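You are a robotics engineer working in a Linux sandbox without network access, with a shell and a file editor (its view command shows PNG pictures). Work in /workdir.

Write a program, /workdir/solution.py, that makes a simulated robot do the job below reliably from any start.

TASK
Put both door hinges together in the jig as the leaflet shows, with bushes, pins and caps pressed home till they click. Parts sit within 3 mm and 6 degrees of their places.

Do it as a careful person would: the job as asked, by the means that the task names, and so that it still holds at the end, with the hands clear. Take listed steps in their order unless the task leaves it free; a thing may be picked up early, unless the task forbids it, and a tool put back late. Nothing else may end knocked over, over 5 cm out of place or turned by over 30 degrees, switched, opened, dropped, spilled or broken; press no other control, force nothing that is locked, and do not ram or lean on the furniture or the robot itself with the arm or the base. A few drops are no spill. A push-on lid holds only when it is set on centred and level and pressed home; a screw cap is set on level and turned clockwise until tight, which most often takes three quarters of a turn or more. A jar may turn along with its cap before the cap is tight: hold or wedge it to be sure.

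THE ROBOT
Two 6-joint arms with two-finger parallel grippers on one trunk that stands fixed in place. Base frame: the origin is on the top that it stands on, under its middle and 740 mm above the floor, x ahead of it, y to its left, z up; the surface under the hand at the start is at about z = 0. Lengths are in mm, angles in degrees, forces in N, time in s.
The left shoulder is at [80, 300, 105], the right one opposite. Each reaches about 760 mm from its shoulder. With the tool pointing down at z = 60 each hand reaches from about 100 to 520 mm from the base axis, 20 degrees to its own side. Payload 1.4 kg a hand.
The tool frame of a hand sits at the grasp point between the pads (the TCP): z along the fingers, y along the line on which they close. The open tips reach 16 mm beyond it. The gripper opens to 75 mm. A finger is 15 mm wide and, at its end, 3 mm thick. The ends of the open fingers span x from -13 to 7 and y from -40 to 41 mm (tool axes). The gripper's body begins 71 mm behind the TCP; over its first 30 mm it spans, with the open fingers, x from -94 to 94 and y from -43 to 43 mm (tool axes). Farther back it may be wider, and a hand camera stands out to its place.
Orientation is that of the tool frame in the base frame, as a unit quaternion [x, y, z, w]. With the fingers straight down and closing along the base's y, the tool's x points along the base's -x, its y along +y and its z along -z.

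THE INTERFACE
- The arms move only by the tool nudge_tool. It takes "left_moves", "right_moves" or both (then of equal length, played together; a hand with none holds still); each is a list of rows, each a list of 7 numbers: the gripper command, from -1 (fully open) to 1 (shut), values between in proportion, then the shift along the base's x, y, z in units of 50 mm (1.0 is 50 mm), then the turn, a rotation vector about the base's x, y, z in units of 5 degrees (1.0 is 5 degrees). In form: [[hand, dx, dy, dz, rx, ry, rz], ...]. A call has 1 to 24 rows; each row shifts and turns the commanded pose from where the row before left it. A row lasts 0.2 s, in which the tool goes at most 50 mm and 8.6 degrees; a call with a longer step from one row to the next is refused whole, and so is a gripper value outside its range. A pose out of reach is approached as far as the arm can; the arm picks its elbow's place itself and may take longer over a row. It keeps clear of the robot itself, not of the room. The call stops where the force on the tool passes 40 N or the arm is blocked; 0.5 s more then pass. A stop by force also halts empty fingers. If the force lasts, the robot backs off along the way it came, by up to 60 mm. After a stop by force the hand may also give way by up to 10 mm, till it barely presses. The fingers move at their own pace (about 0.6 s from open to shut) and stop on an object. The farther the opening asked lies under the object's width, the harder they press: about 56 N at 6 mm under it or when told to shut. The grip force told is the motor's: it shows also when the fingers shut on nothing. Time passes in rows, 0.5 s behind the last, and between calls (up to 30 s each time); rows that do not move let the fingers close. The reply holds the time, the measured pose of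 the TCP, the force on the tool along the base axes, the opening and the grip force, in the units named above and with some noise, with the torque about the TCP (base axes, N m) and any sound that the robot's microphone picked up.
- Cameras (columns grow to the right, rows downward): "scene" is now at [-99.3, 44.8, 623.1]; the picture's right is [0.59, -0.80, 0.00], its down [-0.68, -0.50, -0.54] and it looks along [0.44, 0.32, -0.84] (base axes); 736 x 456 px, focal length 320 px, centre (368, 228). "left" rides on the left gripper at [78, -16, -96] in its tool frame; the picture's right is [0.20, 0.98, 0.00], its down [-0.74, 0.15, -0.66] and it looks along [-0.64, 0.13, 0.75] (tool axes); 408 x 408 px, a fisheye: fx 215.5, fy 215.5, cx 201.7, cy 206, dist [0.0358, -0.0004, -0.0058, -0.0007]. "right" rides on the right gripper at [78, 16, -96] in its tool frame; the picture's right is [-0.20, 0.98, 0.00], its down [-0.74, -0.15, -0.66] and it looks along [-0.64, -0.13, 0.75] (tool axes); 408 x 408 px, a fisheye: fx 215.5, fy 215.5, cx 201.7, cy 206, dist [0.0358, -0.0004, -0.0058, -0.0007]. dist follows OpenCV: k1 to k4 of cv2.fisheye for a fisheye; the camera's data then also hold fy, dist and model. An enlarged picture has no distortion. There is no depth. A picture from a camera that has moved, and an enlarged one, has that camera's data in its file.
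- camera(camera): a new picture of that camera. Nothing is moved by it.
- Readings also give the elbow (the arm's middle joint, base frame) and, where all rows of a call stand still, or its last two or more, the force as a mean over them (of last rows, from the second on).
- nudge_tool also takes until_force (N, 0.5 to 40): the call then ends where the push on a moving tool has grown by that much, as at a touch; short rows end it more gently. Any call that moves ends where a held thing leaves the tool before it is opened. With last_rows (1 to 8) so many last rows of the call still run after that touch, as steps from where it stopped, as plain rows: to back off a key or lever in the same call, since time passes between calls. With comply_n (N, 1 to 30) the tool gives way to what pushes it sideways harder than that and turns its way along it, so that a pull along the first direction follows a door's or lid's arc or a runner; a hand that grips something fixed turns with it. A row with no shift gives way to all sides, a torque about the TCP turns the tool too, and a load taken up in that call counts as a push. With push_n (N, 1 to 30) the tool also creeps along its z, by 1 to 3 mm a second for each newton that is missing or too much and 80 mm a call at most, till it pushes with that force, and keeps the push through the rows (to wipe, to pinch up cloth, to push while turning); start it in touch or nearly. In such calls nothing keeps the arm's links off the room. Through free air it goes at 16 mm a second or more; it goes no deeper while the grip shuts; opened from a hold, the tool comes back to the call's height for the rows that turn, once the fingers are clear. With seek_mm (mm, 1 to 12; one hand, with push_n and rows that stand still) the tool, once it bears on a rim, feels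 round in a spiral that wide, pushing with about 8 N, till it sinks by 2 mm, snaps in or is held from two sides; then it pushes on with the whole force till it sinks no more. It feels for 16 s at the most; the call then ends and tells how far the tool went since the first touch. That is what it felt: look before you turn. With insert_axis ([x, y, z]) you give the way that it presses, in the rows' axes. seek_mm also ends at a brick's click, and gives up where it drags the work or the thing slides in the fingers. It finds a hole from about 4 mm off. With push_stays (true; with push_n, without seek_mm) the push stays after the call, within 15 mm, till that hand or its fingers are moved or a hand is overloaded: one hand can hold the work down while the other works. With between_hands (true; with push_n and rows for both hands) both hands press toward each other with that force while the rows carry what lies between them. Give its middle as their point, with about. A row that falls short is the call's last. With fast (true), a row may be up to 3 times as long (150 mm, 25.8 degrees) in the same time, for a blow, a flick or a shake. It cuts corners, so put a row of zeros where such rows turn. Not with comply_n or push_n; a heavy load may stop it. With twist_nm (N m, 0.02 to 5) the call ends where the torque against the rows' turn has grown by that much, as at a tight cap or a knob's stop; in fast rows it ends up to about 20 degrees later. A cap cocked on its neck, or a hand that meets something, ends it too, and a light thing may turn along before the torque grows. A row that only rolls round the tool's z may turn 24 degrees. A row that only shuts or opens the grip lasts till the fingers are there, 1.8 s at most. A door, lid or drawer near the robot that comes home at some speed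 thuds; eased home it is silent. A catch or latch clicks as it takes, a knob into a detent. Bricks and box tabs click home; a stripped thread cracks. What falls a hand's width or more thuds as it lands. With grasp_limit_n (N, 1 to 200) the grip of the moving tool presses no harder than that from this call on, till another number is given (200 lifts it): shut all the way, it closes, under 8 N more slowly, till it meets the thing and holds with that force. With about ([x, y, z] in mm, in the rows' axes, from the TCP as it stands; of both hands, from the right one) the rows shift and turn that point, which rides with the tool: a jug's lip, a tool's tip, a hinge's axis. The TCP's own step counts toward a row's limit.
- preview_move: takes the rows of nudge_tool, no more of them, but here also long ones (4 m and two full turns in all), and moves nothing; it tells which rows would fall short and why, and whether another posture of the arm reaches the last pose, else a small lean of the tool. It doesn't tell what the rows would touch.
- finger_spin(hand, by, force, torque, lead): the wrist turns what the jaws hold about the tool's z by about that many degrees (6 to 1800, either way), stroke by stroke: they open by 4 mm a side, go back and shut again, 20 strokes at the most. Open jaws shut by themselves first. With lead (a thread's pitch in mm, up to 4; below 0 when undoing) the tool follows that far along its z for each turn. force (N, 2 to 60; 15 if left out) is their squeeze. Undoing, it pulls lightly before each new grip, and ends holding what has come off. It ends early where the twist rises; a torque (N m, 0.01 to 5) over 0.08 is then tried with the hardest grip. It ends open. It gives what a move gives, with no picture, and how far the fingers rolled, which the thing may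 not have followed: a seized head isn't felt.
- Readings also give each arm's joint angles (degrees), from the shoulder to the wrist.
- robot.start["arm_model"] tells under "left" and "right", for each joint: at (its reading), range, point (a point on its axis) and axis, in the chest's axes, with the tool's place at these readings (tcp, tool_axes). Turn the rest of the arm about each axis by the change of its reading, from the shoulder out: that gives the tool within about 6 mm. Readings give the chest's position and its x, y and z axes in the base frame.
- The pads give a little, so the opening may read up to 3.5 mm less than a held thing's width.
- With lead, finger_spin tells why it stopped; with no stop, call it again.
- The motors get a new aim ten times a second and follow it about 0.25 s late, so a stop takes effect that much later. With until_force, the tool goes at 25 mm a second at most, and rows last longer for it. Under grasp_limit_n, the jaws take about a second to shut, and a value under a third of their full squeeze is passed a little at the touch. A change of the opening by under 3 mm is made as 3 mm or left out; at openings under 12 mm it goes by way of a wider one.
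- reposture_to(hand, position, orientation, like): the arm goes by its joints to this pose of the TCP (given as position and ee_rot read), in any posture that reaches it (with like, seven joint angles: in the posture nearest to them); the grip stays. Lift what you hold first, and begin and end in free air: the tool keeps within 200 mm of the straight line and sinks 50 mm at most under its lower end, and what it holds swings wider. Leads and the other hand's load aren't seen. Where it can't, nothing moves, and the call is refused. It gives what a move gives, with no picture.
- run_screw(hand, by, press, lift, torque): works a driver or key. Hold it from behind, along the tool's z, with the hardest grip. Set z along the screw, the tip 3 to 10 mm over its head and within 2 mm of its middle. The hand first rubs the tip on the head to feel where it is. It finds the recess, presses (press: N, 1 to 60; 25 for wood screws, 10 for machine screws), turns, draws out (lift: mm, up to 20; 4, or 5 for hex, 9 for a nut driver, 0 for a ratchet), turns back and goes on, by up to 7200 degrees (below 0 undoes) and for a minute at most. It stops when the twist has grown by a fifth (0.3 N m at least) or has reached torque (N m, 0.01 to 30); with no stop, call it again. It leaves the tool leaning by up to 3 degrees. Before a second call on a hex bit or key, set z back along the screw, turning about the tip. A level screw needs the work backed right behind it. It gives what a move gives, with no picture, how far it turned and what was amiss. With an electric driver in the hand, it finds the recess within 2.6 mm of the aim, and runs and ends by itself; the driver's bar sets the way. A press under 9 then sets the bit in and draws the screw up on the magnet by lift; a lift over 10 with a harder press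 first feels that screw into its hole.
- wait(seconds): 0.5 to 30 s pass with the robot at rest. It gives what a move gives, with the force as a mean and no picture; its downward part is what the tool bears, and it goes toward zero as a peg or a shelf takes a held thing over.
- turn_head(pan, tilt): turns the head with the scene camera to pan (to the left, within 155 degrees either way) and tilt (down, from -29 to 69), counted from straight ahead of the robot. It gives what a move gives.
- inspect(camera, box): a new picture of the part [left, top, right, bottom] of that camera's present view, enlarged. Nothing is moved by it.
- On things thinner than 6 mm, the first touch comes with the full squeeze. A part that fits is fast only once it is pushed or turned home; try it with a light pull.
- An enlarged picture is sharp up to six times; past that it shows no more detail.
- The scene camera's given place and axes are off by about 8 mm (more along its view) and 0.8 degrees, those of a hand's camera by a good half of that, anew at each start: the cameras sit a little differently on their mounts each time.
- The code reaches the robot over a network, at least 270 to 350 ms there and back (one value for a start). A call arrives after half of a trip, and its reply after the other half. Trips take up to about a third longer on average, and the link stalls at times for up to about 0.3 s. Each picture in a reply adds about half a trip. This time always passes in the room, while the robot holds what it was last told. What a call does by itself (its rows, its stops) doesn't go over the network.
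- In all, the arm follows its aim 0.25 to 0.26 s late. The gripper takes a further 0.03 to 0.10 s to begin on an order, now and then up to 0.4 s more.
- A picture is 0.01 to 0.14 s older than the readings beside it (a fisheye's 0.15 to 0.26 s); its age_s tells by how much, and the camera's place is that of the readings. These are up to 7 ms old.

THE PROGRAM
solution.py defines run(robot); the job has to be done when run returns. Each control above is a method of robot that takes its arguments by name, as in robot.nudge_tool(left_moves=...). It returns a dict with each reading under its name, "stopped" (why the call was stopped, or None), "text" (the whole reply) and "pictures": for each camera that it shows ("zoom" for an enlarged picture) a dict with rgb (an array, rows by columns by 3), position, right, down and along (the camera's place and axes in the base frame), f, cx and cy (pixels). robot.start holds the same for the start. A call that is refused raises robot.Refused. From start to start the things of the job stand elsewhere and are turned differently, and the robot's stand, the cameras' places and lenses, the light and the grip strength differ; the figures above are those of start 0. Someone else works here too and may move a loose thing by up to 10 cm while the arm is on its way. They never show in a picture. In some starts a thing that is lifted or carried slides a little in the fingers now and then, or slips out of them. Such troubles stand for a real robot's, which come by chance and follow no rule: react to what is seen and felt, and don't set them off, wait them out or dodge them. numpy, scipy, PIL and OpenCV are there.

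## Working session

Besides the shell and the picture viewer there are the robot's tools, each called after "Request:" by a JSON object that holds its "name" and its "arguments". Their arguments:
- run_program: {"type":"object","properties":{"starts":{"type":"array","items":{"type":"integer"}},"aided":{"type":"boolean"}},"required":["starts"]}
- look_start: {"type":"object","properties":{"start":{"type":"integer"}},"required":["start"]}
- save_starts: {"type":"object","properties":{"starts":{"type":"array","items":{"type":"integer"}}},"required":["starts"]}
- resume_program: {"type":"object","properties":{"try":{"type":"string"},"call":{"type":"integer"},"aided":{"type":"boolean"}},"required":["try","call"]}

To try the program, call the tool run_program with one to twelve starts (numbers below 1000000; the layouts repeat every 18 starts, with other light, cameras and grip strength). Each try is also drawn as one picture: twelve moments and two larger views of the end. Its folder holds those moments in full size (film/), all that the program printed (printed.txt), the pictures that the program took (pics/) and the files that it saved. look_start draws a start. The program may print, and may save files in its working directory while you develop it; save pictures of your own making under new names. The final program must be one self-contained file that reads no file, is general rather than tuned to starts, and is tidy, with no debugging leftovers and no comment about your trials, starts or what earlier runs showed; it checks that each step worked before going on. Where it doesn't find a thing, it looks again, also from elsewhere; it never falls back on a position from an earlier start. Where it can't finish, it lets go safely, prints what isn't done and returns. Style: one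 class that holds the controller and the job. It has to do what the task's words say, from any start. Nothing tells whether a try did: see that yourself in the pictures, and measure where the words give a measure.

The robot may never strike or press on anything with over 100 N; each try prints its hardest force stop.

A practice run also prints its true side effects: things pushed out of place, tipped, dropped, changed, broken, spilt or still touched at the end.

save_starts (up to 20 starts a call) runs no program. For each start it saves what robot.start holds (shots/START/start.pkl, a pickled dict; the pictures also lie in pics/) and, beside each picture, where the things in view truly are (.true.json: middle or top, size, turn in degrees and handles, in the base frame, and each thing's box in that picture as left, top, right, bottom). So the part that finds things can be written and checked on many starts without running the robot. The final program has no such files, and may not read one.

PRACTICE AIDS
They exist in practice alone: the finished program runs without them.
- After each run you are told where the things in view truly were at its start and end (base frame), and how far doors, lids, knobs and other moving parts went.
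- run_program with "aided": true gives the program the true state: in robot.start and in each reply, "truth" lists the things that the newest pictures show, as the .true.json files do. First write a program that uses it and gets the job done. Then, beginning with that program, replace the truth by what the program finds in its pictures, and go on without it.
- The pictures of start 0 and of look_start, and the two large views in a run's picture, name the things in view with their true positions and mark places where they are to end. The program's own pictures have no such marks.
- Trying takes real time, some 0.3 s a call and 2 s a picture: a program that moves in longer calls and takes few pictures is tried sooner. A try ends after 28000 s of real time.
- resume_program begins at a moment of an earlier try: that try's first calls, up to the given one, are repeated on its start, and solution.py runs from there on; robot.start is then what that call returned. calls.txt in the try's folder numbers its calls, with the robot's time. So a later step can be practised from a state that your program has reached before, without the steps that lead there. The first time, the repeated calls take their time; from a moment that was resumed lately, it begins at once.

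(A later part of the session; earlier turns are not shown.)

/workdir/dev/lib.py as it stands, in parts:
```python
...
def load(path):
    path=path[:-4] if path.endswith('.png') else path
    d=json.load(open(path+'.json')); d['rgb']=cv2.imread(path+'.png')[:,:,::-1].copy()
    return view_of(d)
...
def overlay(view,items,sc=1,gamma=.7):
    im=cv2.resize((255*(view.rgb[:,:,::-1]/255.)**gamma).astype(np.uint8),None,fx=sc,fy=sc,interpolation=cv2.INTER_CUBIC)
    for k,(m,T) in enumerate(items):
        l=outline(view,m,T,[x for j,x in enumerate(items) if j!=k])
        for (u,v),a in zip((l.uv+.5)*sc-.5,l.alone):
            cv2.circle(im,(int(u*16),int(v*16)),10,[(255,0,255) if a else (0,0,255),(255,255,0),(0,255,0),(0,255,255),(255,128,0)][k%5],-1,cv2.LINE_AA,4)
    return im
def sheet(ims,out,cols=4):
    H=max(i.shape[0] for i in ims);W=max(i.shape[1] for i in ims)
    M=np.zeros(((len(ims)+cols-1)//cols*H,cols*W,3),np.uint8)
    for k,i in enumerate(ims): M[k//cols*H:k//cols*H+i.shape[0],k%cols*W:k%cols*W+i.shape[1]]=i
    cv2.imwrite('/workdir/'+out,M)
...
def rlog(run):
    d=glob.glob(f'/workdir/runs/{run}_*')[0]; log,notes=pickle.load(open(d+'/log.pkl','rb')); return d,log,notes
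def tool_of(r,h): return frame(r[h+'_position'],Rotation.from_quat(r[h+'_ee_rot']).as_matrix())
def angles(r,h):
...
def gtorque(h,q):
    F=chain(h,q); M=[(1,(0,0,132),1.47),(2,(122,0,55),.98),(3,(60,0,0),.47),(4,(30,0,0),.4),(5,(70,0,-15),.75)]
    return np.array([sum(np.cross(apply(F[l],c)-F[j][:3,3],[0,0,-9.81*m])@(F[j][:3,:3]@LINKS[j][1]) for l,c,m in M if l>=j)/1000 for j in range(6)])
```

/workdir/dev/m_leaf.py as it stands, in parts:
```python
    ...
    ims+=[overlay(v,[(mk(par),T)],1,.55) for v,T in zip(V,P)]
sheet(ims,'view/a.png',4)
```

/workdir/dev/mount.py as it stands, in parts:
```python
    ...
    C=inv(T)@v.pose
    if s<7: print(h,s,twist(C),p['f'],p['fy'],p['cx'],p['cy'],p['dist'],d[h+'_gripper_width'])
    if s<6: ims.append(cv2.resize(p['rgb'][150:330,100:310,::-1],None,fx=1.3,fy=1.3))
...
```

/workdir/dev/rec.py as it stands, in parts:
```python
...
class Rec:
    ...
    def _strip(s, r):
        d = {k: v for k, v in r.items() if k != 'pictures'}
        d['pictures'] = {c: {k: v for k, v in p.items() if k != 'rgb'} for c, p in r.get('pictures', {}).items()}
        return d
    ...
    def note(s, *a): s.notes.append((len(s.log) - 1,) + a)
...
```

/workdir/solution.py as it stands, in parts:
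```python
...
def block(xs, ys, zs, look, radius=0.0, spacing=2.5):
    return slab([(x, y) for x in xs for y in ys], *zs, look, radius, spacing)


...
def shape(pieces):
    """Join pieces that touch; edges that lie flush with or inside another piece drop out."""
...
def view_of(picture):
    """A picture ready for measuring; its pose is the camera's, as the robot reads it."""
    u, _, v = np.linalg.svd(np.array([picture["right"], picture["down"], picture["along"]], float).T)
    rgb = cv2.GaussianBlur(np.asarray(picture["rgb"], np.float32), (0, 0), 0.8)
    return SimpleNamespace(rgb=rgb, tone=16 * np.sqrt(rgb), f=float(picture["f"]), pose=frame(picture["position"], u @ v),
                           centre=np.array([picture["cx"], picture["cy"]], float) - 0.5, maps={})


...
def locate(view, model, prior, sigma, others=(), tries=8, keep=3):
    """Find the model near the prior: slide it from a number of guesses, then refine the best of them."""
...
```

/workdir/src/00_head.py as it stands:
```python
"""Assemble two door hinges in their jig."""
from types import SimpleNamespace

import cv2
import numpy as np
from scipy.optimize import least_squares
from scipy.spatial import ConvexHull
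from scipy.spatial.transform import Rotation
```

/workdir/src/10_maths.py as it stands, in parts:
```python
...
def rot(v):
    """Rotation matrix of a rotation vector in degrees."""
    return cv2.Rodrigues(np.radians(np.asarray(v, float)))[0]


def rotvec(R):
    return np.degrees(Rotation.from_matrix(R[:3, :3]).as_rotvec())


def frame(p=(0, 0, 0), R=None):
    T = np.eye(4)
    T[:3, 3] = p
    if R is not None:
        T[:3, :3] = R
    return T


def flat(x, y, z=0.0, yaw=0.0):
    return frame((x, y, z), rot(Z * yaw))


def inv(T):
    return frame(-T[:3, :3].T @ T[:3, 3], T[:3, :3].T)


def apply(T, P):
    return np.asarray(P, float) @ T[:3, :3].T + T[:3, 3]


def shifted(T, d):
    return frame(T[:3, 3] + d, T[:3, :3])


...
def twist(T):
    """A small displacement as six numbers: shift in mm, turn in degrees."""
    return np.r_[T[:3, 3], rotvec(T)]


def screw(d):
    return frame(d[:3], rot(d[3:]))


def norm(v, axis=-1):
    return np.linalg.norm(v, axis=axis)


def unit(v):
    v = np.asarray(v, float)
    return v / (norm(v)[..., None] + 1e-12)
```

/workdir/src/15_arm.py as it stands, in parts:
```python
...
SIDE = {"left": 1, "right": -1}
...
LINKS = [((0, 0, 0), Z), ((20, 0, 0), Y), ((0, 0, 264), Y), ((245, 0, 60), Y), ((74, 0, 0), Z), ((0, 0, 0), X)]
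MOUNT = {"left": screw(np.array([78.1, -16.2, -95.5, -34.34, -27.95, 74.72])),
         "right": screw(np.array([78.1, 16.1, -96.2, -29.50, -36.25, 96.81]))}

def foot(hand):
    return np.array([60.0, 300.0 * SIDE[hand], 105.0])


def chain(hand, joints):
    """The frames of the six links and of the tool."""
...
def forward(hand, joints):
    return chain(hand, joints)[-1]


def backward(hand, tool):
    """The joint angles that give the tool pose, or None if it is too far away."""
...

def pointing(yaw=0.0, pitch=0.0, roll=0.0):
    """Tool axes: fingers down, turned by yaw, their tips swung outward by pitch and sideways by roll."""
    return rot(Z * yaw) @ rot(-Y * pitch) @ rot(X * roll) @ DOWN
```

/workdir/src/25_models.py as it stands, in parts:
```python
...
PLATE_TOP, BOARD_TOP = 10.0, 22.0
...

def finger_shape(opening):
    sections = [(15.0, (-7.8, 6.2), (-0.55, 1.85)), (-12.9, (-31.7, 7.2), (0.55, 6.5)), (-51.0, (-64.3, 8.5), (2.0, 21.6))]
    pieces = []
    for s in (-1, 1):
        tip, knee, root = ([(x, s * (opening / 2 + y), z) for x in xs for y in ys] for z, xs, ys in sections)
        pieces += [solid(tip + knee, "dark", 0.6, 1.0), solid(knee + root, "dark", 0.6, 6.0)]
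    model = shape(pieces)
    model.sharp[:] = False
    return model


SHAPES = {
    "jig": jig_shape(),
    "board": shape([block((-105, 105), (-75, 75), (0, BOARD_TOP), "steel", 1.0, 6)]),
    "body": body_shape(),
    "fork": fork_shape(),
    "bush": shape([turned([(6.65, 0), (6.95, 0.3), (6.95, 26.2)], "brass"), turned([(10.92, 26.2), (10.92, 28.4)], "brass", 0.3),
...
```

```bash
cd /workdir; cat > dev/a_kin.py <<'E'
from lib import *
O=[o for o in pickle.load(open('cal.pkl','rb')) if o['found']>.65]
def play(H,w):
    s=np.zeros(6)
    for d in np.diff(H,axis=0): s=np.clip(s+d/w,-1,1)
    return s
for o in O: o['g']=gtorque(o['h'],o['q']); o['s']=play(o['hist'],.3)
sig=dict(d=[3]*6,m=[4,4,4,.4,.4,.4],j=[10,10,10,.01,.01,2],base=[3,3,3,.5,.5,.01],c=[.01,.3,.3,2,2,5],b=[.5]*6,sin=[1.]*12,gain=[.02]*6,gs=[.5]*6,link=[1.]*36)
def fit(h,use,show=False,key='q'):
    S=[o for o in O if o['h']==h]; sl={};n=0
    for k in use: sl[k]=slice(n,n+len(sig[k])); n+=len(sig[k])
    sg=np.concatenate([sig[k] for k in use])
    def res(x):
        g=lambda k: x[sl[k]] if k in sl else np.zeros(len(sig[k])); R=[]; M=MOUNT[h]@screw(g('m')); J=flat(170,-40,0,-90)@screw(g('j')); Bs=frame(foot(h))@screw(g('base'))@frame(-foot(h))
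        for o in S:
            q=o[key]; q=q+g('d')+g('c')*o['g']+g('b')*o['s']+g('sin')[:6]*np.sin(np.radians(q))+g('sin')[6:]*(np.cos(np.radians(q))-1)+g('gain')*q+g('gs')*np.tanh(o['g']/.05)*[0,0,0,1,1,1]
            T=Bs@forward(h,q); true=J@inv(o['pose'])@inv(M)
            R.append(np.r_[true[:3,3]-T[:3,3],rotvec(true[:3,:3]@T[:3,:3].T)])
        return np.array(R)
    s=least_squares(lambda x:np.r_[(res(x)/[.5,.5,.5,.15,.15,.15]).ravel(),x/sg],np.zeros(n),x_scale=sg,max_nfev=8); R=res(s.x)
    print(h,use,'rms',R.std(0))
    if show:
        for k in use: print('    ',k,s.x[sl[k]])
    return S,R
for h in SIDE:
    fit(h,['d','m','j'],True); fit(h,['d','m','j','c'],True); fit(h,['d','m','j','c','b'],True); fit(h,['d','m','j','c','b','gs'],True); fit(h,['d','m','j','c','b','gs','base','gain','sin'],True)
E
cd dev; timeout 500 python3 a_kin.py
```

```text
left ['d', 'm', 'j'] rms [1.09 0.65 0.83 0.2  0.2  0.2 ]
     d [-1.38 -0.15  1.15 -3.48  1.94  3.91]
     m [ 0.9   2.2  -0.98  0.18  0.19  0.27]
     j [ 7.93 10.3   0.4  -0.01 -0.   -1.23]
left ['d', 'm', 'j', 'c'] rms [1.06 0.59 0.76 0.14 0.14 0.2 ]
     d [-1.45 -1.2   1.82 -2.97  2.01  3.88]
     m [ 0.98 -0.34  1.07  0.16  0.22  0.28]
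     j [ 6.09  9.84  0.04 -0.01 -0.   -1.22]
     c [ 0.    0.07 -0.14  0.77  1.48  3.14]
left ['d', 'm', 'j', 'c', 'b'] rms [0.56 0.46 0.72 0.11 0.15 0.16]
     d [-1.49 -0.87  1.63 -2.87  2.02  3.75]
     m [0.97 0.24 0.45 0.13 0.25 0.27]
     j [ 7.28  9.86  0.82 -0.01 -0.   -1.12]
     c [ 0.    0.07 -0.17  0.64  1.41  1.15]
     b [-0.16 -0.05 -0.   -0.05 -0.06  0.  ]
left ['d', 'm', 'j', 'c', 'b', 'gs'] rms [0.55 0.47 0.71 0.11 0.15 0.16]
     d [-1.48 -0.88  1.58 -2.84  2.03  3.75]
     m [0.93 0.24 0.47 0.12 0.24 0.26]
     j [ 7.25  9.87  0.96 -0.01 -0.   -1.13]
     c [-0.    0.07 -0.16  0.44  1.28  1.07]
     b [-0.16 -0.05 -0.   -0.05 -0.06  0.  ]
     gs [-0.    0.    0.    0.06  0.02  0.01]
left ['d', 'm', 'j', 'c', 'b', 'gs', 'base', 'gain', 'sin'] rms [0.45 0.33 0.31 0.1  0.14 0.07]
     d [-1.19 -0.61 -0.19 -2.86  1.18  3.65]
     m [ 0.99 -0.4   0.87  0.14  0.24  0.27]
     j [ 6.97  8.44  2.26 -0.    0.   -0.94]
     c [0.   0.12 0.07 0.31 1.65 0.72]
     b [-0.17 -0.05 -0.01 -0.04 -0.06 -0.01]
     gs [-0.   -0.    0.    0.04  0.06  0.01]
     base [-0.76  0.63 -0.2  -0.34 -1.02 -0.  ]
     gain [ 0.   -0.    0.   -0.    0.   -0.01]
     sin [-0.13 -0.11  0.08  1.13  0.03  0.36  0.05 -0.1  -0.15  0.52  0.29 -0.21]
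right ['d', 'm', 'j'] rms [0.97 0.55 0.63 0.21 0.31 0.18]
     d [ 0.97 -0.29  1.03 -0.85 -1.74  1.86]
     m [ 2.   -6.91 -3.52  0.35  0.24  0.21]
     j [ 9.86  2.59  2.16 -0.01  0.01  0.8 ]
right ['d', 'm', 'j', 'c'] rms [0.93 0.5  0.62 0.13 0.23 0.19]
     d [ 1.   -0.68  1.76 -1.31 -1.73  1.89]
     m [ 1.95 -9.83 -0.85  0.33  0.19  0.18]
     j [10.48  2.4  -3.48 -0.01  0.    0.79]
     c [-0.    0.04 -0.04  0.78  1.44  2.06]
right ['d', 'm', 'j', 'c', 'b'] rms [0.66 0.46 0.6  0.14 0.22 0.11]
     d [ 1.   -0.28  1.28 -1.26 -1.71  1.94]
     m [ 1.95 -9.33 -1.32  0.3   0.21  0.17]
     j [ 9.44  2.72 -2.63 -0.01  0.    0.77]
     c [-0.    0.01 -0.    0.64  1.37  0.23]
     b [-0.17 -0.03 -0.03 -0.04 -0.07 -0.04]
right ['d', 'm', 'j', 'c', 'b', 'gs'] rms [0.66 0.47 0.59 0.13 0.22 0.1 ]
     d [ 0.99 -0.27  1.24 -1.24 -1.72  1.92]
     m [ 1.95 -9.34 -1.32  0.3   0.21  0.17]
     j [ 9.43  2.78 -2.57 -0.01  0.    0.79]
     c [-0.    0.01  0.    0.53  0.41  0.34]
     b [-0.17 -0.03 -0.03 -0.04 -0.09 -0.05]
     gs [ 0.    0.   -0.    0.04  0.13 -0.  ]
right ['d', 'm', 'j', 'c', 'b', 'gs', 'base', 'gain', 'sin'] rms [0.63 0.37 0.39 0.1  0.22 0.08]
     d [ 0.68 -0.39  1.45 -2.38 -1.21  1.99]
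     m [ 1.97 -8.61 -1.63  0.22  0.24  0.19]
     j [ 7.73  2.11 -2.2  -0.    0.    0.67]
     c [-0.    0.03 -0.03  0.74 -0.59 -0.27]
     b [-0.17 -0.02 -0.01 -0.03 -0.07 -0.03]
     gs [ 0.   -0.    0.    0.01  0.1  -0.06]
     base [-0.19  0.7   0.2  -0.45 -0.43  0.  ]
     gain [-0.   -0.   -0.    0.   -0.01 -0.  ]
     sin [ 0.8  -0.18 -0.1   1.33 -0.3   0.01  0.57  0.63  0.3   0.47  0.22  0.02]
```

```bash
cd /workdir/dev; sed -i '/^for h in SIDE:$/,$d' a_kin.py; cat >> a_kin.py <<'E'
for h in SIDE:
    for key in('q','qa'): S,R=fit(h,['d','m','j','c','b'],False,key)
    S,R=fit(h,['d','m','j','c','b'],False,'q')
    dd=np.array([R[k+1]-R[k] for k in range(len(S)-1) if S[k+1]['i']-S[k]['i']==4 and abs(S[k+1]['q']-S[k]['q']).max()<7]); print('near diffs',len(dd),dd.std(0))
    print(np.array([np.r_[o['mount'],o['q']-o['qa']] for o in S[:8]]))
    print('sd from info',np.mean([np.sqrt(np.diag(np.linalg.inv(o['info']))) for o in S],0))
E
timeout 300 python3 a_kin.py
```

```text
left ['d', 'm', 'j', 'c', 'b'] rms [0.56 0.46 0.72 0.11 0.15 0.16]
left ['d', 'm', 'j', 'c', 'b'] rms [0.6  0.42 0.73 0.13 0.15 0.17]
left ['d', 'm', 'j', 'c', 'b'] rms [0.56 0.46 0.72 0.11 0.15 0.16]
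near diffs 13 [0.31 0.46 0.27 0.09 0.09 0.07]
[[-0.47 -0.04 -0.23  0.04  0.06 -0.04 -0.04 -0.08  0.17 -0.02  0.01 -0.11]
 [-0.02 -0.39 -0.35 -0.06  0.07  0.01  0.   -0.09  0.1  -0.07 -0.02 -0.06]
 [-0.18  0.18 -0.21  0.03  0.02  0.03 -0.01 -0.11  0.09 -0.04  0.   -0.04]
 [-0.41 -0.16 -0.32  0.02 -0.01  0.03  0.06 -0.19  0.22 -0.15 -0.04 -0.01]
 [-0.32 -0.2  -0.68 -0.1   0.09  0.07  0.07 -0.12  0.22 -0.08  0.02  0.01]
 [-0.03 -0.39 -0.36 -0.08 -0.01 -0.06 -0.08 -0.23  0.28 -0.16 -0.02 -0.06]
 [-0.31 -0.33 -0.53 -0.06 -0.05  0.    0.   -0.15  0.2  -0.11 -0.03 -0.05]
 [-0.17  0.06 -0.32  0.04  0.03  0.05  0.01 -0.09  0.17 -0.06  0.05 -0.01]]
sd from info [0.05 0.07 0.1  0.1  0.07 0.04]
right ['d', 'm', 'j', 'c', 'b'] rms [0.66 0.46 0.6  0.14 0.22 0.11]
right ['d', 'm', 'j', 'c', 'b'] rms [0.71 0.43 0.52 0.14 0.22 0.11]
right ['d', 'm', 'j', 'c', 'b'] rms [0.66 0.46 0.6  0.14 0.22 0.11]
near diffs 13 [0.91 0.34 0.23 0.11 0.25 0.12]
[[ 0.48 -0.07 -0.22  0.04 -0.03  0.07  0.13  0.03  0.04  0.04 -0.05  0.08]
 [ 0.55 -0.06 -0.26  0.01 -0.04 -0.12  0.1   0.01 -0.01 -0.   -0.15  0.12]
 [-0.01  0.1   0.1   0.02 -0.04  0.06  0.04  0.    0.   -0.07 -0.08  0.08]
 [ 0.42 -0.01 -0.21  0.02 -0.01 -0.09  0.11  0.08 -0.1   0.01 -0.06  0.05]
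 [ 0.11 -0.19 -0.14 -0.08  0.04 -0.04  0.04  0.07 -0.11  0.09 -0.02  0.01]
 [ 0.22  0.26 -0.02  0.09 -0.03 -0.02  0.04  0.05 -0.03 -0.01 -0.02  0.08]
 [ 0.5  -0.22 -0.21 -0.02  0.06  0.09  0.14  0.05 -0.17  0.03 -0.05  0.06]
 [ 0.25  0.01 -0.51 -0.04 -0.01  0.03  0.04  0.12 -0.17  0.1  -0.01  0.06]]
sd from info [0.05 0.08 0.1  0.11 0.07 0.04]
```

```bash
cd /workdir; python3 - <<'E'
s=open('src/10_maths.py').read()
s=s.replace('''def norm(v, axis=-1):''','''def carry(T):
    """The matrix that takes a small displacement from the axes of T into those that T is given in."""
    R = T[:3, :3]
    return np.block([[R, np.radians(np.cross(T[:3, 3], R.T).T)], [0 * R, R]])


def norm(v, axis=-1):''')
open('src/10_maths.py','w').write(s)
s=open('src/15_arm.py').read()
s=s.replace('''

def foot(hand):''','''FRICTION = np.array([0.20, 0.45, 0.48, 0.40, 0.44, 0.40])  # degrees by which a moving joint trails its aim
PLAY = np.array([0.16, 0.04, 0.02, 0.05, 0.08, 0.03])  # degrees by which a link trails its motor
SLACK = np.array([0.10, 0.08, 0.10, 0.20, 0.25, 0.15])  # joint errors that change from posture to posture


def foot(hand):''')
s=s.replace('''def pointing(''','''def wrist_sag(hand, joints):
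    """How far the hand's weight bends the wrist joints, in degrees."""
    frames = chain(hand, joints)
    weight = apply(frames[5], (45, 0, -10))
    return np.array([give * np.cross(weight - T[:3, 3], -Z) @ T[:3, :3] @ axis
                     for give, T, (_, axis) in zip((0, 0, 0, 0.008, 0.011, 0), frames, LINKS)])


def pointing(''')
open('src/15_arm.py','w').write(s)
s=open('src/25_models.py').read()
s=s.replace('''    model = shape(pieces)
    model.sharp[:] = False
''','''    model = shape(pieces)
    model.sharp[:] = False
    model.solids += HOUSING
''')
s=s.replace('''def finger_shape(opening):''','''HOUSING = [block((-94, 22), (-60, 60), (-100, -70), "dark")]


@lru_cache(maxsize=None)
def finger_shape(opening):''')
open('src/25_models.py','w').write(s)
s=open('src/00_head.py').read()
s=s.replace('from types import','from functools import lru_cache\nfrom types import').rstrip()+'\n'
open('src/00_head.py','w').write(s)
E
cat > src/40_core.py <<'E'
class HingeAssembly:
    """Keeps a running estimate of the robot and the parts, moves the arms, and works through the leaflet."""

    def __init__(self, robot):
        self.robot = robot
        self.nodes = {}
        self.cov = np.zeros((0, 0))
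        self.state = robot.start
        self.sounds = []
        self.arms = {}
        for hand in SIDE:
            tool = self.reading(hand)
            self.arms[hand] = SimpleNamespace(aim=tool, joints=backward(hand, tool), lag=np.zeros(6), opening=75.0, holds=None)
            self.declare(hand + " offsets", None, np.zeros(6), (1.2, 0.8, 1.2, 2.5, 2.5, 3.0))
            self.declare(hand + " slack", None, np.zeros(6), SLACK)
            self.declare(hand + " camera", hand, MOUNT[hand], (4, 4, 4, 0.35, 0.35, 0.35))
        self.head = np.eye(4)
        self.declare("scene camera", "head", np.eye(4), (5, 5, 8, 0.6, 0.6, 0.6))

    # ---------------------------------------------------------- the estimate
    def declare(self, name, parent, value, sigma):
        """Start the estimate of a pose in its parent's frame (or of six joint errors) afresh."""
        if name not in self.nodes:
            self.nodes[name] = SimpleNamespace(slot=slice(len(self.cov), len(self.cov) + 6))
            self.cov = np.pad(self.cov, (0, 6))
        node = self.nodes[name]
        node.parent, node.value = parent, value
        self.cov[node.slot] = self.cov[:, node.slot] = 0
        self.loosen(name, sigma)

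    def loosen(self, name, sigma):
        slot = self.nodes[name].slot
        self.cov[slot, slot] += np.diag(np.asarray(sigma, float) ** 2)

    def joint_errors(self, hand, joints):
        return self.nodes[hand + " offsets"].value + self.nodes[hand + " slack"].value + wrist_sag(hand, joints)

    def true_joints(self, hand):
        arm = self.arms[hand]
        return arm.joints + self.joint_errors(hand, arm.joints) - arm.lag

    def trace(self, name):
        """The pose in the base frame, and how it depends on everything that is estimated."""
        J = np.zeros((6, len(self.cov)))
        if name in (None, "head"):
            return (self.head if name else np.eye(4)), J
        if name in SIDE:
            frames = chain(name, self.true_joints(name))
            axes = np.array([carry(T)[:, 3:] @ axis for T, (_, axis) in zip(frames, LINKS)]).T
            J[:, self.nodes[name + " offsets"].slot] = J[:, self.nodes[name + " slack"].slot] = axes
            return frames[-1], J
        node = self.nodes[name]
        T, J = self.trace(node.parent)
        T = T @ node.value
        J[:, node.slot] += carry(T)
        return T, J

    def pose(self, name, within=None):
        return inv(self.trace(within)[0]) @ self.trace(name)[0]

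    def relation(self, name, within):
        (T, J), (W, K) = self.trace(name), self.trace(within)
        return inv(W) @ T, carry(inv(T)) @ (J - K)

    def learn(self, J, spread, step, information):
        """Pass a correction of one relative pose on to everything that it depends on."""
        gain = self.cov @ J.T @ np.linalg.inv(spread)
        self.cov -= gain @ (spread - np.linalg.inv(np.linalg.inv(spread) + information)) @ gain.T
        self.cov = (self.cov + self.cov.T) / 2
        change = gain @ step
        for node in self.nodes.values():
            node.value = node.value + change[node.slot] if node.value.ndim == 1 else node.value @ screw(change[node.slot])

    def hand_over(self, name, parent, sigma):
        """From now on the thing moves with another parent."""
        node = self.nodes[name]
        node.value, J = self.relation(name, parent)
        node.parent = parent
        A = np.eye(len(self.cov))
        A[node.slot] = J
        self.cov = A @ self.cov @ A.T
        self.loosen(name, sigma)

    # --------------------------------------------------------------- looking
    def things(self):
        return [name for name in self.nodes if kind_of(name) in SHAPES]

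    def model(self, name):
        if name in SIDE:
            return finger_shape(round(2 * self.state[name + "_gripper_width"]) / 2)
        return SHAPES[kind_of(name)]

    def bounds(self, name, margin=0.0):
        model = self.model(name)
        low, high = ((-25, model.low[1] + 12, -20), (10, model.high[1] - 12, 16)) if name in SIDE else (model.low, model.high)
        return apply(self.pose(name), corners(np.subtract(low, margin), np.add(high, margin)))

    def picture(self, hand, points):
        """An enlarged picture of the hand's camera that takes in the points."""
        P = apply(inv(self.pose(hand + " camera")), points)
        lens = self.robot.start["pictures"][hand]
        angle = np.arctan2(norm(P[:, :2]), P[:, 2]).clip(0, 0.95)
        uv = (lens["cx"], lens["cy"]) + lens["f"] * (angle * (1 + lens["dist"][0] * angle ** 2))[:, None] * unit(P[:, :2])
        size = lens["rgb"].shape[0]
        half = np.clip(np.ptp(uv, axis=0).max() / 2, size / 11, size / 2.3)
        middle = np.clip((uv.min(0) + uv.max(0)) / 2, half, size - half)
        reply = self.robot.inspect(camera=hand, box=[int(v) for v in np.r_[middle - half, middle + half]])
        view = view_of(reply["pictures"]["zoom"])
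        view.camera = hand + " camera"
        return view

    def observe(self, view, name, least=0.45):
        """Find the thing in the picture near where it is expected, and learn from it. Tells whether it was found."""
        prior, J = self.relation(name, view.camera)
        model = self.model(name)
        ray = inv(prior)[:3, 3] - (model.low + model.high) / 2
        spread = J @ self.cov @ J.T + np.diag([0.01, 0.01, 0.01, 0.01, 0.01, 0.01])
        spread[:3, :3] += np.outer(ray, ray) * (0.002 if name == "jig" else 0.006) ** 2
        others = [(self.model(n), self.pose(n, view.camera)) for n in self.things() + [view.camera.split()[0]]
                  if n not in (name, "scene", "board")]
        vague = np.sqrt(np.diag(spread)[:3].max()) * view.f / norm(ray)
        fit = locate(view, model, prior, spread, others, tries=int(np.clip(vague / 2, 1, 10)), keep=1 + 2 * (vague > 8))
        step = twist(inv(prior) @ fit.pose)
        surprise = step @ np.linalg.solve(spread, step)
        self.trail("observe", view, name, prior, fit, surprise, others)
        if fit.found < least or fit.count < 15 or surprise > 60:
            return False
        self.learn(J, spread, step, fit.information)
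        return True

    def trail(self, *what):
        pass

    # ---------------------------------------------------------------- moving
    def reading(self, hand):
        return frame(self.state[hand + "_position"], Rotation.from_quat(self.state[hand + "_ee_rot"]).as_matrix())

    def take_in(self, reply):
        """Note a reply's readings, and what the joints' motion does to their play and their errors."""
        self.state = reply
        self.sounds += [str(v) for k, v in reply.items() if "sound" in k or "hear" in k]
        for hand, arm in self.arms.items():
            joints = backward(hand, self.reading(hand))
            joints = arm.joints if joints is None else joints
            moved = joints - arm.joints
            arm.joints, arm.lag = joints, np.clip(arm.lag + moved * (np.abs(moved) > 0.1), -PLAY, PLAY)
            slack = self.nodes[hand + " slack"]
            keep = np.exp(-(np.abs(moved).clip(0.1, 1.5) - 0.1) / 4 - np.abs(moved).max() / 40)
            slack.value = slack.value * keep
            self.cov[slack.slot] *= keep[:, None]
            self.cov[:, slack.slot] *= keep
            self.loosen(hand + " slack", SLACK * np.sqrt(1 - keep ** 2))

    def rows_to(self, hand, aims):
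        arm, rows = self.arms[hand], []
        for aim in aims:
            shift, turn = aim[:3, 3] - arm.aim[:3, 3], rotvec(aim @ inv(arm.aim))
            count = int(max(norm(shift) / 49, norm(turn) / 8.4)) + 1
            rows += [[float(v) for v in np.r_[1 - arm.opening / 37.5, shift / 50 / count, turn / 5 / count]]] * count
            arm.aim = aim
        return rows

    def send(self, hand, aims, **options):
        """Play the aims as rows. Tells why they were cut short, or None."""
        rows = self.rows_to(hand, aims)
        for first in range(0, len(rows), 24):
            self.take_in(self.robot.nudge_tool(**{hand + "_moves": rows[first:first + 24]}, **options))
            trouble = self.state["stopped"] or next((str(v) for k, v in self.state.items() if "reach" in k), None)
            if trouble:
                self.arms[hand].aim = self.reading(hand)
                return trouble
        return None

    def follow(self, hand, postures, **options):
        """Go through the true joint postures, aiming ahead of each by what friction and play take away."""
        arm, last, aims = self.arms[hand], self.true_joints(hand), []
        errors, lag = self.joint_errors(hand, postures[-1]), arm.lag
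        for posture in postures:
            way = np.clip((posture - last) / 0.08, -1, 1)
            lag = np.clip(lag + 2 * PLAY * way, -PLAY, PLAY)
            aims.append(forward(hand, posture - errors + lag + FRICTION * way))
            last = posture
        return self.send(hand, aims, **options)

    def line(self, hand, goal, pace=30.0, **options):
        """Take the tool straight to the true pose, by pace mm a row."""
        start = self.pose(hand)
        shift, turn = goal[:3, 3] - start[:3, 3], rotvec(goal @ inv(start))
        count = int(max(norm(shift) / pace, norm(turn) / 6)) + 1
        postures = [backward(hand, frame(start[:3, 3] + shift * t, rot(turn * t) @ start[:3, :3]))
                    for t in np.arange(1, count + 1) / count]
        if any(posture is None for posture in postures):
            return "out of reach"
        return self.follow(hand, postures, **options)

    def swing(self, hand, goals):
        """Take the arm through the true postures by its joints, slowing down at the end."""
        postures, last = [], self.true_joints(hand)
        for goal in goals:
            a, b = forward(hand, last), forward(hand, goal)
            count = int(max(np.abs(goal - last).max() / 7, norm(a[:3, 3] - b[:3, 3]) / 36, norm(rotvec(b @ inv(a))) / 7)) + 1
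            postures += [last + (goal - last) * t for t in np.arange(1, count + 1) / count]
            last = goal
        if len(postures) > 1:
            postures.insert(-1, 0.75 * postures[-1] + 0.25 * postures[-2])
        return self.follow(hand, postures)

    def grip(self, hand, opening, **options):
        arm = self.arms[hand]
        arm.opening = float(np.clip(opening, 0, 75))
        return self.send(hand, [arm.aim], **options)
E
cat >> src/25_models.py <<'E'


def kind_of(name):
    return name.split()[0]


def corners(low, high):
    return np.array([(x, y, z) for x in (low[0], high[0]) for y in (low[1], high[1]) for z in (low[2], high[2])], float)
E
cat > dev/xcore.py <<'E'


class Dev(HingeAssembly):
    count=0
    def trail(s,what,*a):
        if what=='observe':
            view,name,prior,fit,surprise,others=a
            print('   #%d see %-9s found %.2f n %3d surprise %4.1f'%(len(s.robot.log)-1,name,fit.found,fit.count,surprise),twist(inv(prior)@fit.pose))
            s.robot.note('observe',name,prior,fit.pose,fit.found,{n:s.pose(n,view.camera) for n in s.things()+list(SIDE)},s.state[view.camera.split()[0]+'_gripper_width'] if view.camera[0]!='s' else 0,view.camera)
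        else: print('#%d'%(len(s.robot.log)-1),what,*a)
    def say(s,h,tag,goal=None):
        T=s.pose(h); e='' if goal is None else np.r_[T[:3,3]-goal[:3,3],rotvec(T@inv(goal))]
        extra={k:v for k,v in s.state.items() if not k.startswith(('left_','right_','chest','head','clock','text','pictures','truth','arm_model')) and 'allow' not in k and v}
        print('#%d %s t=%.0f'%(len(s.robot.log)-1,tag,s.state['clock']),T[:3,3].round(1),'err',e,'F',s.state[h+'_ft_force'],'w',s.state[h+'_gripper_width'],s.state[h+'_grip_force'],extra)
    def look(s,h,names,margin=8,frame_on=None):
        v=s.picture(h,np.vstack([s.bounds(n,margin) for n in (frame_on or names)]))
        return [s.observe(v,n) for n in names]
    def truth(s,kinds=None):
        r=s.robot.camera(camera='scene'); t=r.get('truth')
        t=t['things'] if isinstance(t,dict) else t
        J=s.pose('jig')
        for x in t or []:
            c=apply(inv(J),x['centre'])
            if abs(c[0])<130 and abs(c[1])<100: print('   TRUTH',x['name'],x['centre'],x['yaw'],x['size'],'in jig',c,{k:v for k,v in x.items() if k not in('name','centre','yaw','size','box')})
    def over(s,h,goal,z=115):
        T=s.pose(h); up=lambda A: backward(h,frame((*A[:2,3],max(z,A[2,3])),A[:3,:3]))
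        if T[2,3]<z-10: s.line(h,frame((*T[:2,3],z),T[:3,:3]))
        r=s.swing(h,[up(goal),backward(h,goal)] if goal[2,3]<z else [backward(h,goal)])
        if r: print('!!',r)
E
cat > dev/x1.py <<'E'


def main(robot):
    d=Dev(robot); h='left'
    d.declare('jig',None,flat(176,-38,0,-90),(6,6,.5,.1,.1,1.5))
    for n,(x,y,a) in {'body 0':(286,191,-93),'body 1':(289,295,-125)}.items(): d.declare(n,None,flat(x,y,0,a)@frame((0,-19.5,0)),(2,2,.2,.1,.1,1))
    for n,(x,y,a) in {'fork 0':(26,162,-68),'fork 1':(152,156,-55)}.items(): d.declare(n,None,flat(x,y,0,a)@frame((0,18,0)),(2,2,.2,.1,.1,1))
    d.arms[h].opening=40
    d.over(h,frame((330,100,110),pointing(-20))); print(d.look(h,[h],10))
    d.over(h,frame((210,0,120),pointing(-20))); print(d.look(h,['jig'],10))
    for i,sx in ((0,-60),(1,60)):
        n='body %d'%i; G=frame((0,30,34),pointing(-90))
        d.arms[h].opening=36
        goal=shifted(d.pose(n)@G,50*Z); d.over(h,goal); d.say(h,'hover',goal); print(d.look(h,[n],15))
        goal=shifted(d.pose(n)@G,12*Z); d.line(h,goal,15); d.say(h,'near',goal); print(d.look(h,[n,h],8))
        goal=d.pose(n)@G; d.line(h,goal,5); d.say(h,'at',goal)
        d.grip(h,0); d.say(h,'shut',goal); d.hand_over(n,h,(2,1,1,2,2,3)); print(twist(G@d.pose(n,h)))
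        d.line(h,shifted(d.pose(h),25*Z),10); d.say(h,'lift'); print(d.look(h,[n],8),twist(G@d.pose(n,h)))
        place=lambda dz: d.pose('jig')@flat(sx,15.3,PLATE_TOP+4.8+dz)@inv(d.pose(n,h))
        goal=place(40); d.over(h,goal); d.say(h,'over',goal); print(d.look(h,['jig',n],5))
        for dz in (28,24,21):
            goal=place(dz); d.line(h,goal,4); d.say(h,'step',goal); d.look(h,['jig',n],5); print('  in jig',twist(inv(flat(sx,15.3,PLATE_TOP+4.8))@d.pose(n,'jig')))
        for dz in (12,-4):
            goal=place(dz); d.line(h,goal,4); d.say(h,'down',goal); d.look(h,['jig',n],5); print('  in jig',twist(inv(flat(sx,15.3,PLATE_TOP+4.8))@d.pose(n,'jig')))
        d.line(h,d.pose(h)); d.grip(h,26); d.say(h,'open'); d.hand_over(n,'jig',(1,1,1,1,1,1))
        d.line(h,shifted(d.pose(h),45*Z),12); d.look(h,['jig',n],5); print('  in jig',twist(inv(flat(sx,15.3,PLATE_TOP+4.8))@d.pose(n,'jig')))
    d.over(h,frame((330,200,120),pointing(-20))); d.truth()
    print(d.nodes['left offsets'].value,twist(inv(MOUNT[h])@d.nodes['left camera'].value),twist(d.pose('jig')))
E
cat > mkx.sh <<'E'
#!/bin/bash
cd /workdir; for f in src/[0-3]*.py; do cat $f; echo; echo; done > solution.py; for f in src/4*.py; do cat $f; echo; done >> solution.py; cat dev/xcore.py dev/$1 dev/rec.py >> solution.py; python3 -c "
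import time;t=time.time();exec(open('solution.py').read());print('ok',time.time()-t)"
E
./mkx.sh x1.py; cd dev; python3 -c "
from lib import *
A=screw(np.array([10,20,30,20,-30,40.])); d=np.array([.01,.02,-.01,.01,.03,-.02]); print(100*carry(A)@d,100*twist(A@screw(d)@inv(A)))
q=np.array([10,20,-30,60,12,40.]); print(wrist_sag('left',q),gtorque('left',q)*[0,0,0,.64,1.4,0]); print(frame((0,30,34),pointing(-90)))"
```

```text
ok 1.0245842933654785
[-2.51  2.15  0.89 -0.73  3.61 -0.68] [-2.51  2.15  0.89 -0.73  3.61 -0.68]
[ 0.    0.    0.    0.55 -0.13  0.  ] [ 0.    0.    0.    0.66 -0.22 -0.  ]
[[-0.  1.  0.  0.]
 [ 1.  0.  0. 30.]
 [ 0.  0. -1. 34.]
 [ 0.  0.  0.  1.]]
```

Request:
{"name": "run_program", "arguments": {"starts": [1], "aided": true}}

```text
start 1: the program ran to its end; ended at 63 s after 38 calls; force stops 0; side effects: none; picture: runs/014_start1/film.png
truly, at the start (base frame, mm): body leaf middle [286.0, 191.0, 22.0], turned -93.0 degrees; forked door leaf middle [26.0, 162.0, 33.0], turned -68.0 degrees; stop roller middle [210.0, -361.0, 28.0], turned 120.0 degrees; body leaf middle [289.0, 295.0, 22.0], turned -125.0 degrees; forked door leaf middle [152.0, 156.0, 33.0], turned -55.0 degrees; stop roller middle [279.0, -320.0, 28.0], turned 120.0 degrees; hinge bush middle [235.0, -404.0, 36.0], turned 120.0 degrees; hinge pin middle [260.0, -447.0, 32.0], turned 120.0 degrees; roller cap middle [185.0, -317.0, 29.0], turned 120.0 degrees; hinge bush middle [304.0, -364.0, 36.0], turned 120.0 degrees; hinge pin middle [329.0, -407.0, 32.0], turned 120.0 degrees; roller cap middle [254.0, -277.0, 29.0], turned 120.0 degrees; hinge parts board middle [257.0, -362.0, 15.0], turned -60.0 degrees; leaflet middle [510.0, -56.0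, 133.0], turned -95.0 degrees; work gloves middle [549.0, -512.0, 13.0], turned -98.0 degrees
truly, at the end (base frame, mm): body leaf middle [286.0, 191.0, 22.0], turned -93.0 degrees; forked door leaf middle [26.0, 162.0, 33.0], turned -68.0 degrees; stop roller middle [210.0, -361.0, 28.0], turned 120.0 degrees; body leaf middle [289.0, 295.0, 22.0], turned -125.0 degrees; forked door leaf middle [152.0, 156.0, 33.0], turned -55.0 degrees; stop roller middle [279.0, -320.0, 28.0], turned 120.0 degrees; hinge bush middle [235.0, -404.0, 36.0], turned 120.0 degrees; hinge pin middle [260.0, -447.0, 32.0], turned 120.0 degrees; roller cap middle [185.0, -317.0, 29.0], turned 120.0 degrees; hinge bush middle [304.0, -364.0, 36.0], turned 120.0 degrees; hinge pin middle [329.0, -407.0, 32.0], turned 120.0 degrees; roller cap middle [254.0, -277.0, 29.0], turned 120.0 degrees; hinge parts board middle [257.0, -362.0, 15.0], turned -60.0 degrees; leaflet middle [510.0, -56.0, 133.0], turned -95.0 degrees; work gloves middle [549.0, -512.0, 13.0], turned -98.0 degrees
2  6.5  -0.72  1.63 -0.77]
  in jig [-1.   -0.16 -5.57  0.65  0.44  0.41]
!! row 10 (row 10: joint 6 at its end (1 is at the shoulder); short by 4.0 mm and 4.0 degrees)
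#31 hover t=55 [294.6 243.7 123.9] err [ -2.97 -45.3   39.93  -0.44  -0.36 -32.8 ] F [1.9, 0.1, 0.4] w 36.0 0.0 {'left hand out of reach, approached as far as the arm can': 'row 10 (row 10: joint 6 at its end (1 is at the shoulder); short by 4.0 mm and 4.0 degrees)'}
   #32 see body 1    found 0.76 n 266 surprise 42.5 [-7.85  3.89 -3.02 -1.22  0.47 -0.41]
[True]
#33 near t=57 [294.5 246.1 123.8] err [-11.32 -42.25  77.94  -1.39  -1.18 -31.4 ] F [1.7, -0.3, 0.6] w 36.0 0.0 {'left hand out of reach, approached as far as the arm can': 'row 1 (row 1: joint 6 at its end (1 is at the shoulder); short by 12.0 mm and 5.0 degrees)'}
   #34 see body 1    found 0.80 n 268 surprise  6.0 [-0.88 -1.31 -2.81 -0.22  0.03 -0.04]
   #34 see left      found 0.84 n 176 surprise  4.0 [ 0.39  0.01 -0.26 -0.01  0.25  0.03]
[True, True]
#35 at t=59 [294.6 247.1 122.8] err [-11.91 -41.29  89.05  -1.46  -1.51 -30.91] F [0.5, 0.0, 1.4] w 36.0 0.0 {'left hand out of reach, approached as far as the arm can': 'row 1 (row 1: joint 6 at its end (1 is at the shoulder); short by 4.0 mm and 2.0 degrees)'}
#36 shut t=60 [294.4 247.2 122.8] err [-12.11 -41.17  89.05  -1.46  -1.51 -30.91] F [0.7, 0.3, 0.8] w 0.0 40.6 {}
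[-11.84 -32.49 -87.03  -2.07   0.22  30.91]
#37 lift t=62 [293.8 248.5 145.4] err  F [-1.5, -0.5, -1.7] w 0.0 40.4 {}
   #38 see body 1    found 0.20 n 291 surprise  6.9 [-0.56 -0.3   3.64 -1.08  0.86  0.26]
[False] [-11.84 -32.49 -87.03  -2.07   0.22  30.91]
Traceback (most recent call last):
  File "solution.py", line 785, in run
    try: main(r)
         ~~~~^^^
  File "solution.py", line 744, in main
    goal=place(40); d.over(h,goal); d.say(h,'over',goal); print(d.look(h,['jig',n],5))
                    ~~~~~~^^^^^^^^
  File "solution.py", line 723, in over
    r=s.swing(h,[up(goal),backward(h,goal)] if goal[2,3]<z else [backward(h,goal)])
  File "solution.py", line 683, in swing
    a, b = forward(hand, last), forward(hand, goal)
                                ~~~~~~~^^^^^^^^^^^^
  File "solution.py", line 107, in forward
    return chain(hand, joints)[-1]
           ~~~~~^^^^^^^^^^^^^^
  File "solution.py", line 100, in chain
    for (offset, axis), angle in zip(LINKS, joints):
                                 ~~~^^^^^^^^^^^^^^^
TypeError: 'NoneType' object is not iterable

real 25 s, cpu 4 s, 39 calls
```

```bash
cd /workdir; head -44 runs/014*/printed.txt; cat > dev/show.py <<'E'
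"""show.py run first last [cols scale] : overlays of the observations between two calls"""
from lib import *
run=sys.argv[1]; a,b=int(sys.argv[2]),int(sys.argv[3]); cols=int(sys.argv[4]) if len(sys.argv)>4 else 4; sc=float(sys.argv[5]) if len(sys.argv)>5 else 1
d,log,notes=rlog(run); idx=[i for i,(n,k,r) in enumerate(log) if n in('inspect','camera') and 'refused' not in r]
fs=[f for f in sorted(glob.glob(d+'/pics/*.png'),key=lambda f:int(f.split('/')[-1].split('_')[0])) if not f.split('/')[-1].startswith('000')]; ims=[]
for i,f in zip(idx,fs):
    if not a<=i<=b: continue
    N=[n for n in notes if n[0]==i and n[1]=='observe']; v=load(f)
    items={n[2]:(finger_shape(round(2*n[7])/2) if n[2] in SIDE else SHAPES[kind_of(n[2])],n[4]) for n in N}
    if N and N[0][8][0]!='s' and N[0][8].split()[0] not in items: items['f']=(finger_shape(round(2*N[0][7])/2),N[0][6][N[0][8].split()[0]])
    im=overlay(v,list(items.values()) if 'raw' not in sys.argv else [],sc,.6); cv2.putText(im,'%d '%i+' '.join('%s %.2f'%(n[2],n[5]) for n in N),(3,12),0,.4,(255,0,255)); ims.append(im)
sheet(ims,'view/a.png',cols); print(len(ims))
E
cd dev; python3 show.py 014 0 30
```

```text
   #2 see left      found 0.79 n 184 surprise  7.0 [ 1.74 -1.99 -0.39 -0.23  0.58 -0.66]
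[True]
   #4 see jig       found 0.80 n 1045 surprise  4.6 [ 4.73  3.3   2.68 -1.99  0.45  3.5 ]
[True]
!! row 24 (row 24: joint 6 at its end (1 is at the shoulder); short by 3.0 mm and 5.0 degrees)
#5 hover t=12 [302.5 177.2 120.7] err [  6.   -13.27  36.74  -0.08  -0.34  28.1 ] F [0.6, -1.0, 1.3] w 36.0 0.0 {'left hand out of reach, approached as far as the arm can': 'row 24 (row 24: joint 6 at its end (1 is at the shoulder); short by 3.0 mm and 5.0 degrees)'}
   #6 see body 0    found 0.71 n 302 surprise 28.6 [-6.06 -2.42 -4.26 -2.07  0.19  0.37]
[True]
#7 near t=14 [303.1 172.1 123.2] err [  3.01 -18.48  77.34  -0.63  -1.9   27.79] F [1.6, -0.6, 1.1] w 36.0 0.1 {'left hand out of reach, approached as far as the arm can': 'row 1 (row 1: joint 6 at its end (1 is at the shoulder); short by 14.0 mm and 5.0 degrees)'}
   #8 see body 0    found 0.75 n 302 surprise  6.3 [ 0.17 -0.58 -2.48 -0.13  0.16  0.04]
   #8 see left      found 0.86 n 183 surprise  2.8 [ 0.05 -0.01 -0.13 -0.13  0.15 -0.14]
[True, True]
#9 at t=16 [302.8 171.7 123.2] err [  2.2  -18.18  89.3   -0.87  -2.    27.69] F [2.0, -0.9, -0.1] w 36.0 0.1 {'left hand out of reach, approached as far as the arm can': 'row 1 (row 1: joint 6 at its end (1 is at the shoulder); short by 4.0 mm and 2.0 degrees)'}
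#10 shut t=17 [302.8 171.5 123. ] err [  2.18 -18.36  89.09  -0.97  -1.99  27.44] F [1.4, -0.9, 1.5] w 0.0 40.7 {}
[-34.19   5.65 -87.65  -2.01   0.94 -27.44]
#11 lift t=18 [302.6 172.  147.9] err  F [-1.7, 1.9, -2.2] w 0.0 40.7 {}
   #12 see body 0    found 0.35 n 290 surprise  9.7 [ 0.42  2.44 -1.17 -1.87 -3.2  -0.11]
[False] [-34.19   5.65 -87.65  -2.01   0.94 -27.44]
!! row 5 (row 5: joint 4 at its end (1 is at the shoulder); short by 24.0 mm and 1.0 degrees)
#13 over t=21 [263.2  40.4 173.6] err [37.39 48.38 -4.8  -0.37 -0.15 -1.13] F [0.3, 0.3, 0.8] w 0.0 41.0 {'left hand out of reach, approached as far as the arm can': 'row 5 (row 5: joint 4 at its end (1 is at the shoulder); short by 24.0 mm and 1.0 degrees)'}
   #14 see jig       found 0.78 n 1056 surprise  7.2 [ 0.03 -4.39  1.54 -0.39 -0.07  0.16]
   #14 see body 0    found 0.27 n 289 surprise 10.4 [-5.75 -0.09  2.23  0.5  -1.89  0.71]
[True, False]
#15 step t=25 [237.4  12.  167.1] err [14.1  20.52  1.23 -0.06 -0.14 -0.3 ] F [-0.2, 2.3, -1.0] w 0.0 40.8 {'left hand out of reach, approached as far as the arm can': 'row 11 (row 11: joint 4 at its end (1 is at the shoulder); short by 5.0 mm and 1.0 degrees)'}
   #16 see jig       found 0.77 n 933 surprise  6.4 [-0.79 -2.06  0.73 -0.28  0.04 -0.08]
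   #16 see body 0    found 0.45 n 297 surprise 18.6 [ 5.48 -0.15  1.2  -4.5   4.57 -0.76]
  in jig [-19.85  16.63  28.99   0.4   -0.09  -0.21]
#17 step t=28 [222.9  -9.7 160.1] err [-0.62 -1.84 -1.68  0.23 -0.12  0.49] F [-2.2, 4.7, -1.8] w 0.0 40.7 {}
   #18 see jig       found 0.77 n 984 surprise 10.3 [-1.38  0.69  1.94 -0.03 -0.04  0.16]
   #18 see body 0    found 0.51 n 290 surprise 20.9 [-7.12  3.17  2.56 -0.52 -2.62 -0.09]
  in jig [-4.2   1.8  22.26 -0.38 -2.39  0.27]
#19 step t=30 [221.6 -16.4 155.8] err [ 1.34  3.78 -0.97 -2.01  0.55  0.06] F [0.6, 1.7, -1.1] w 0.0 40.6 {'left hand out of reach, approached as far as the arm can': 'row 3 (row 3: joint 4 at its end (1 is at the shoulder); short by 4.0 mm and 1.0 degrees)'}
   #20 see jig       found 0.77 n 969 surprise 10.6 [ 0.25 -1.14  1.19 -0.11 -0.12 -0.17]
   #20 see body 0    found 0.32 n 266 surprise  3.9 [-0.18 -0.33 -1.33 -0.03 -0.05  0.1 ]
  in jig [ 0.14  1.22 18.69 -0.43 -1.9   0.19]
#21 down t=33 [218.3 -19.2 147.5] err [-1.99  1.11 -0.25 -0.06 -0.64  0.21] F [-0.6, 2.4, -2.3] w 0.0 41.3 {}
   #22 see jig       found 0.79 n 988 surprise  2.0 [ 0.23 -0.64  0.73 -0.16 -0.11 -0.05]
   #22 see body 0    found 0.42 n 266 surprise 40.3 [-1.28  1.88  5.52  0.51  0.05 -0.2 ]
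  in jig [-1.17 -0.09 11.15  0.78  0.03  0.25]
#23 down t=35 [219.1 -21.3 131.8] err [-1.25 -0.8  -0.01  0.21 -0.63  0.17] F [1.6, -3.3, 3.0] w 0.0 41.2 {}
   #24 see jig       found 0.78 n 1033 surprise  5.3 [ 0.51 -0.12  1.4  -0.04 -0.15 -0.06]
   #24 see body 0    found 0.30 n 253 surprise 48.9 [-1.1   3.36  8.11 -0.31  0.26  0.11]
  in jig [-0.21  0.27 -4.9   0.66  0.36  0.22]
#26 open t=39 [219.2 -20.4 130.3] err  F [0.7, 0.6, 0.2] w 25.9 0.0 {}
12
```

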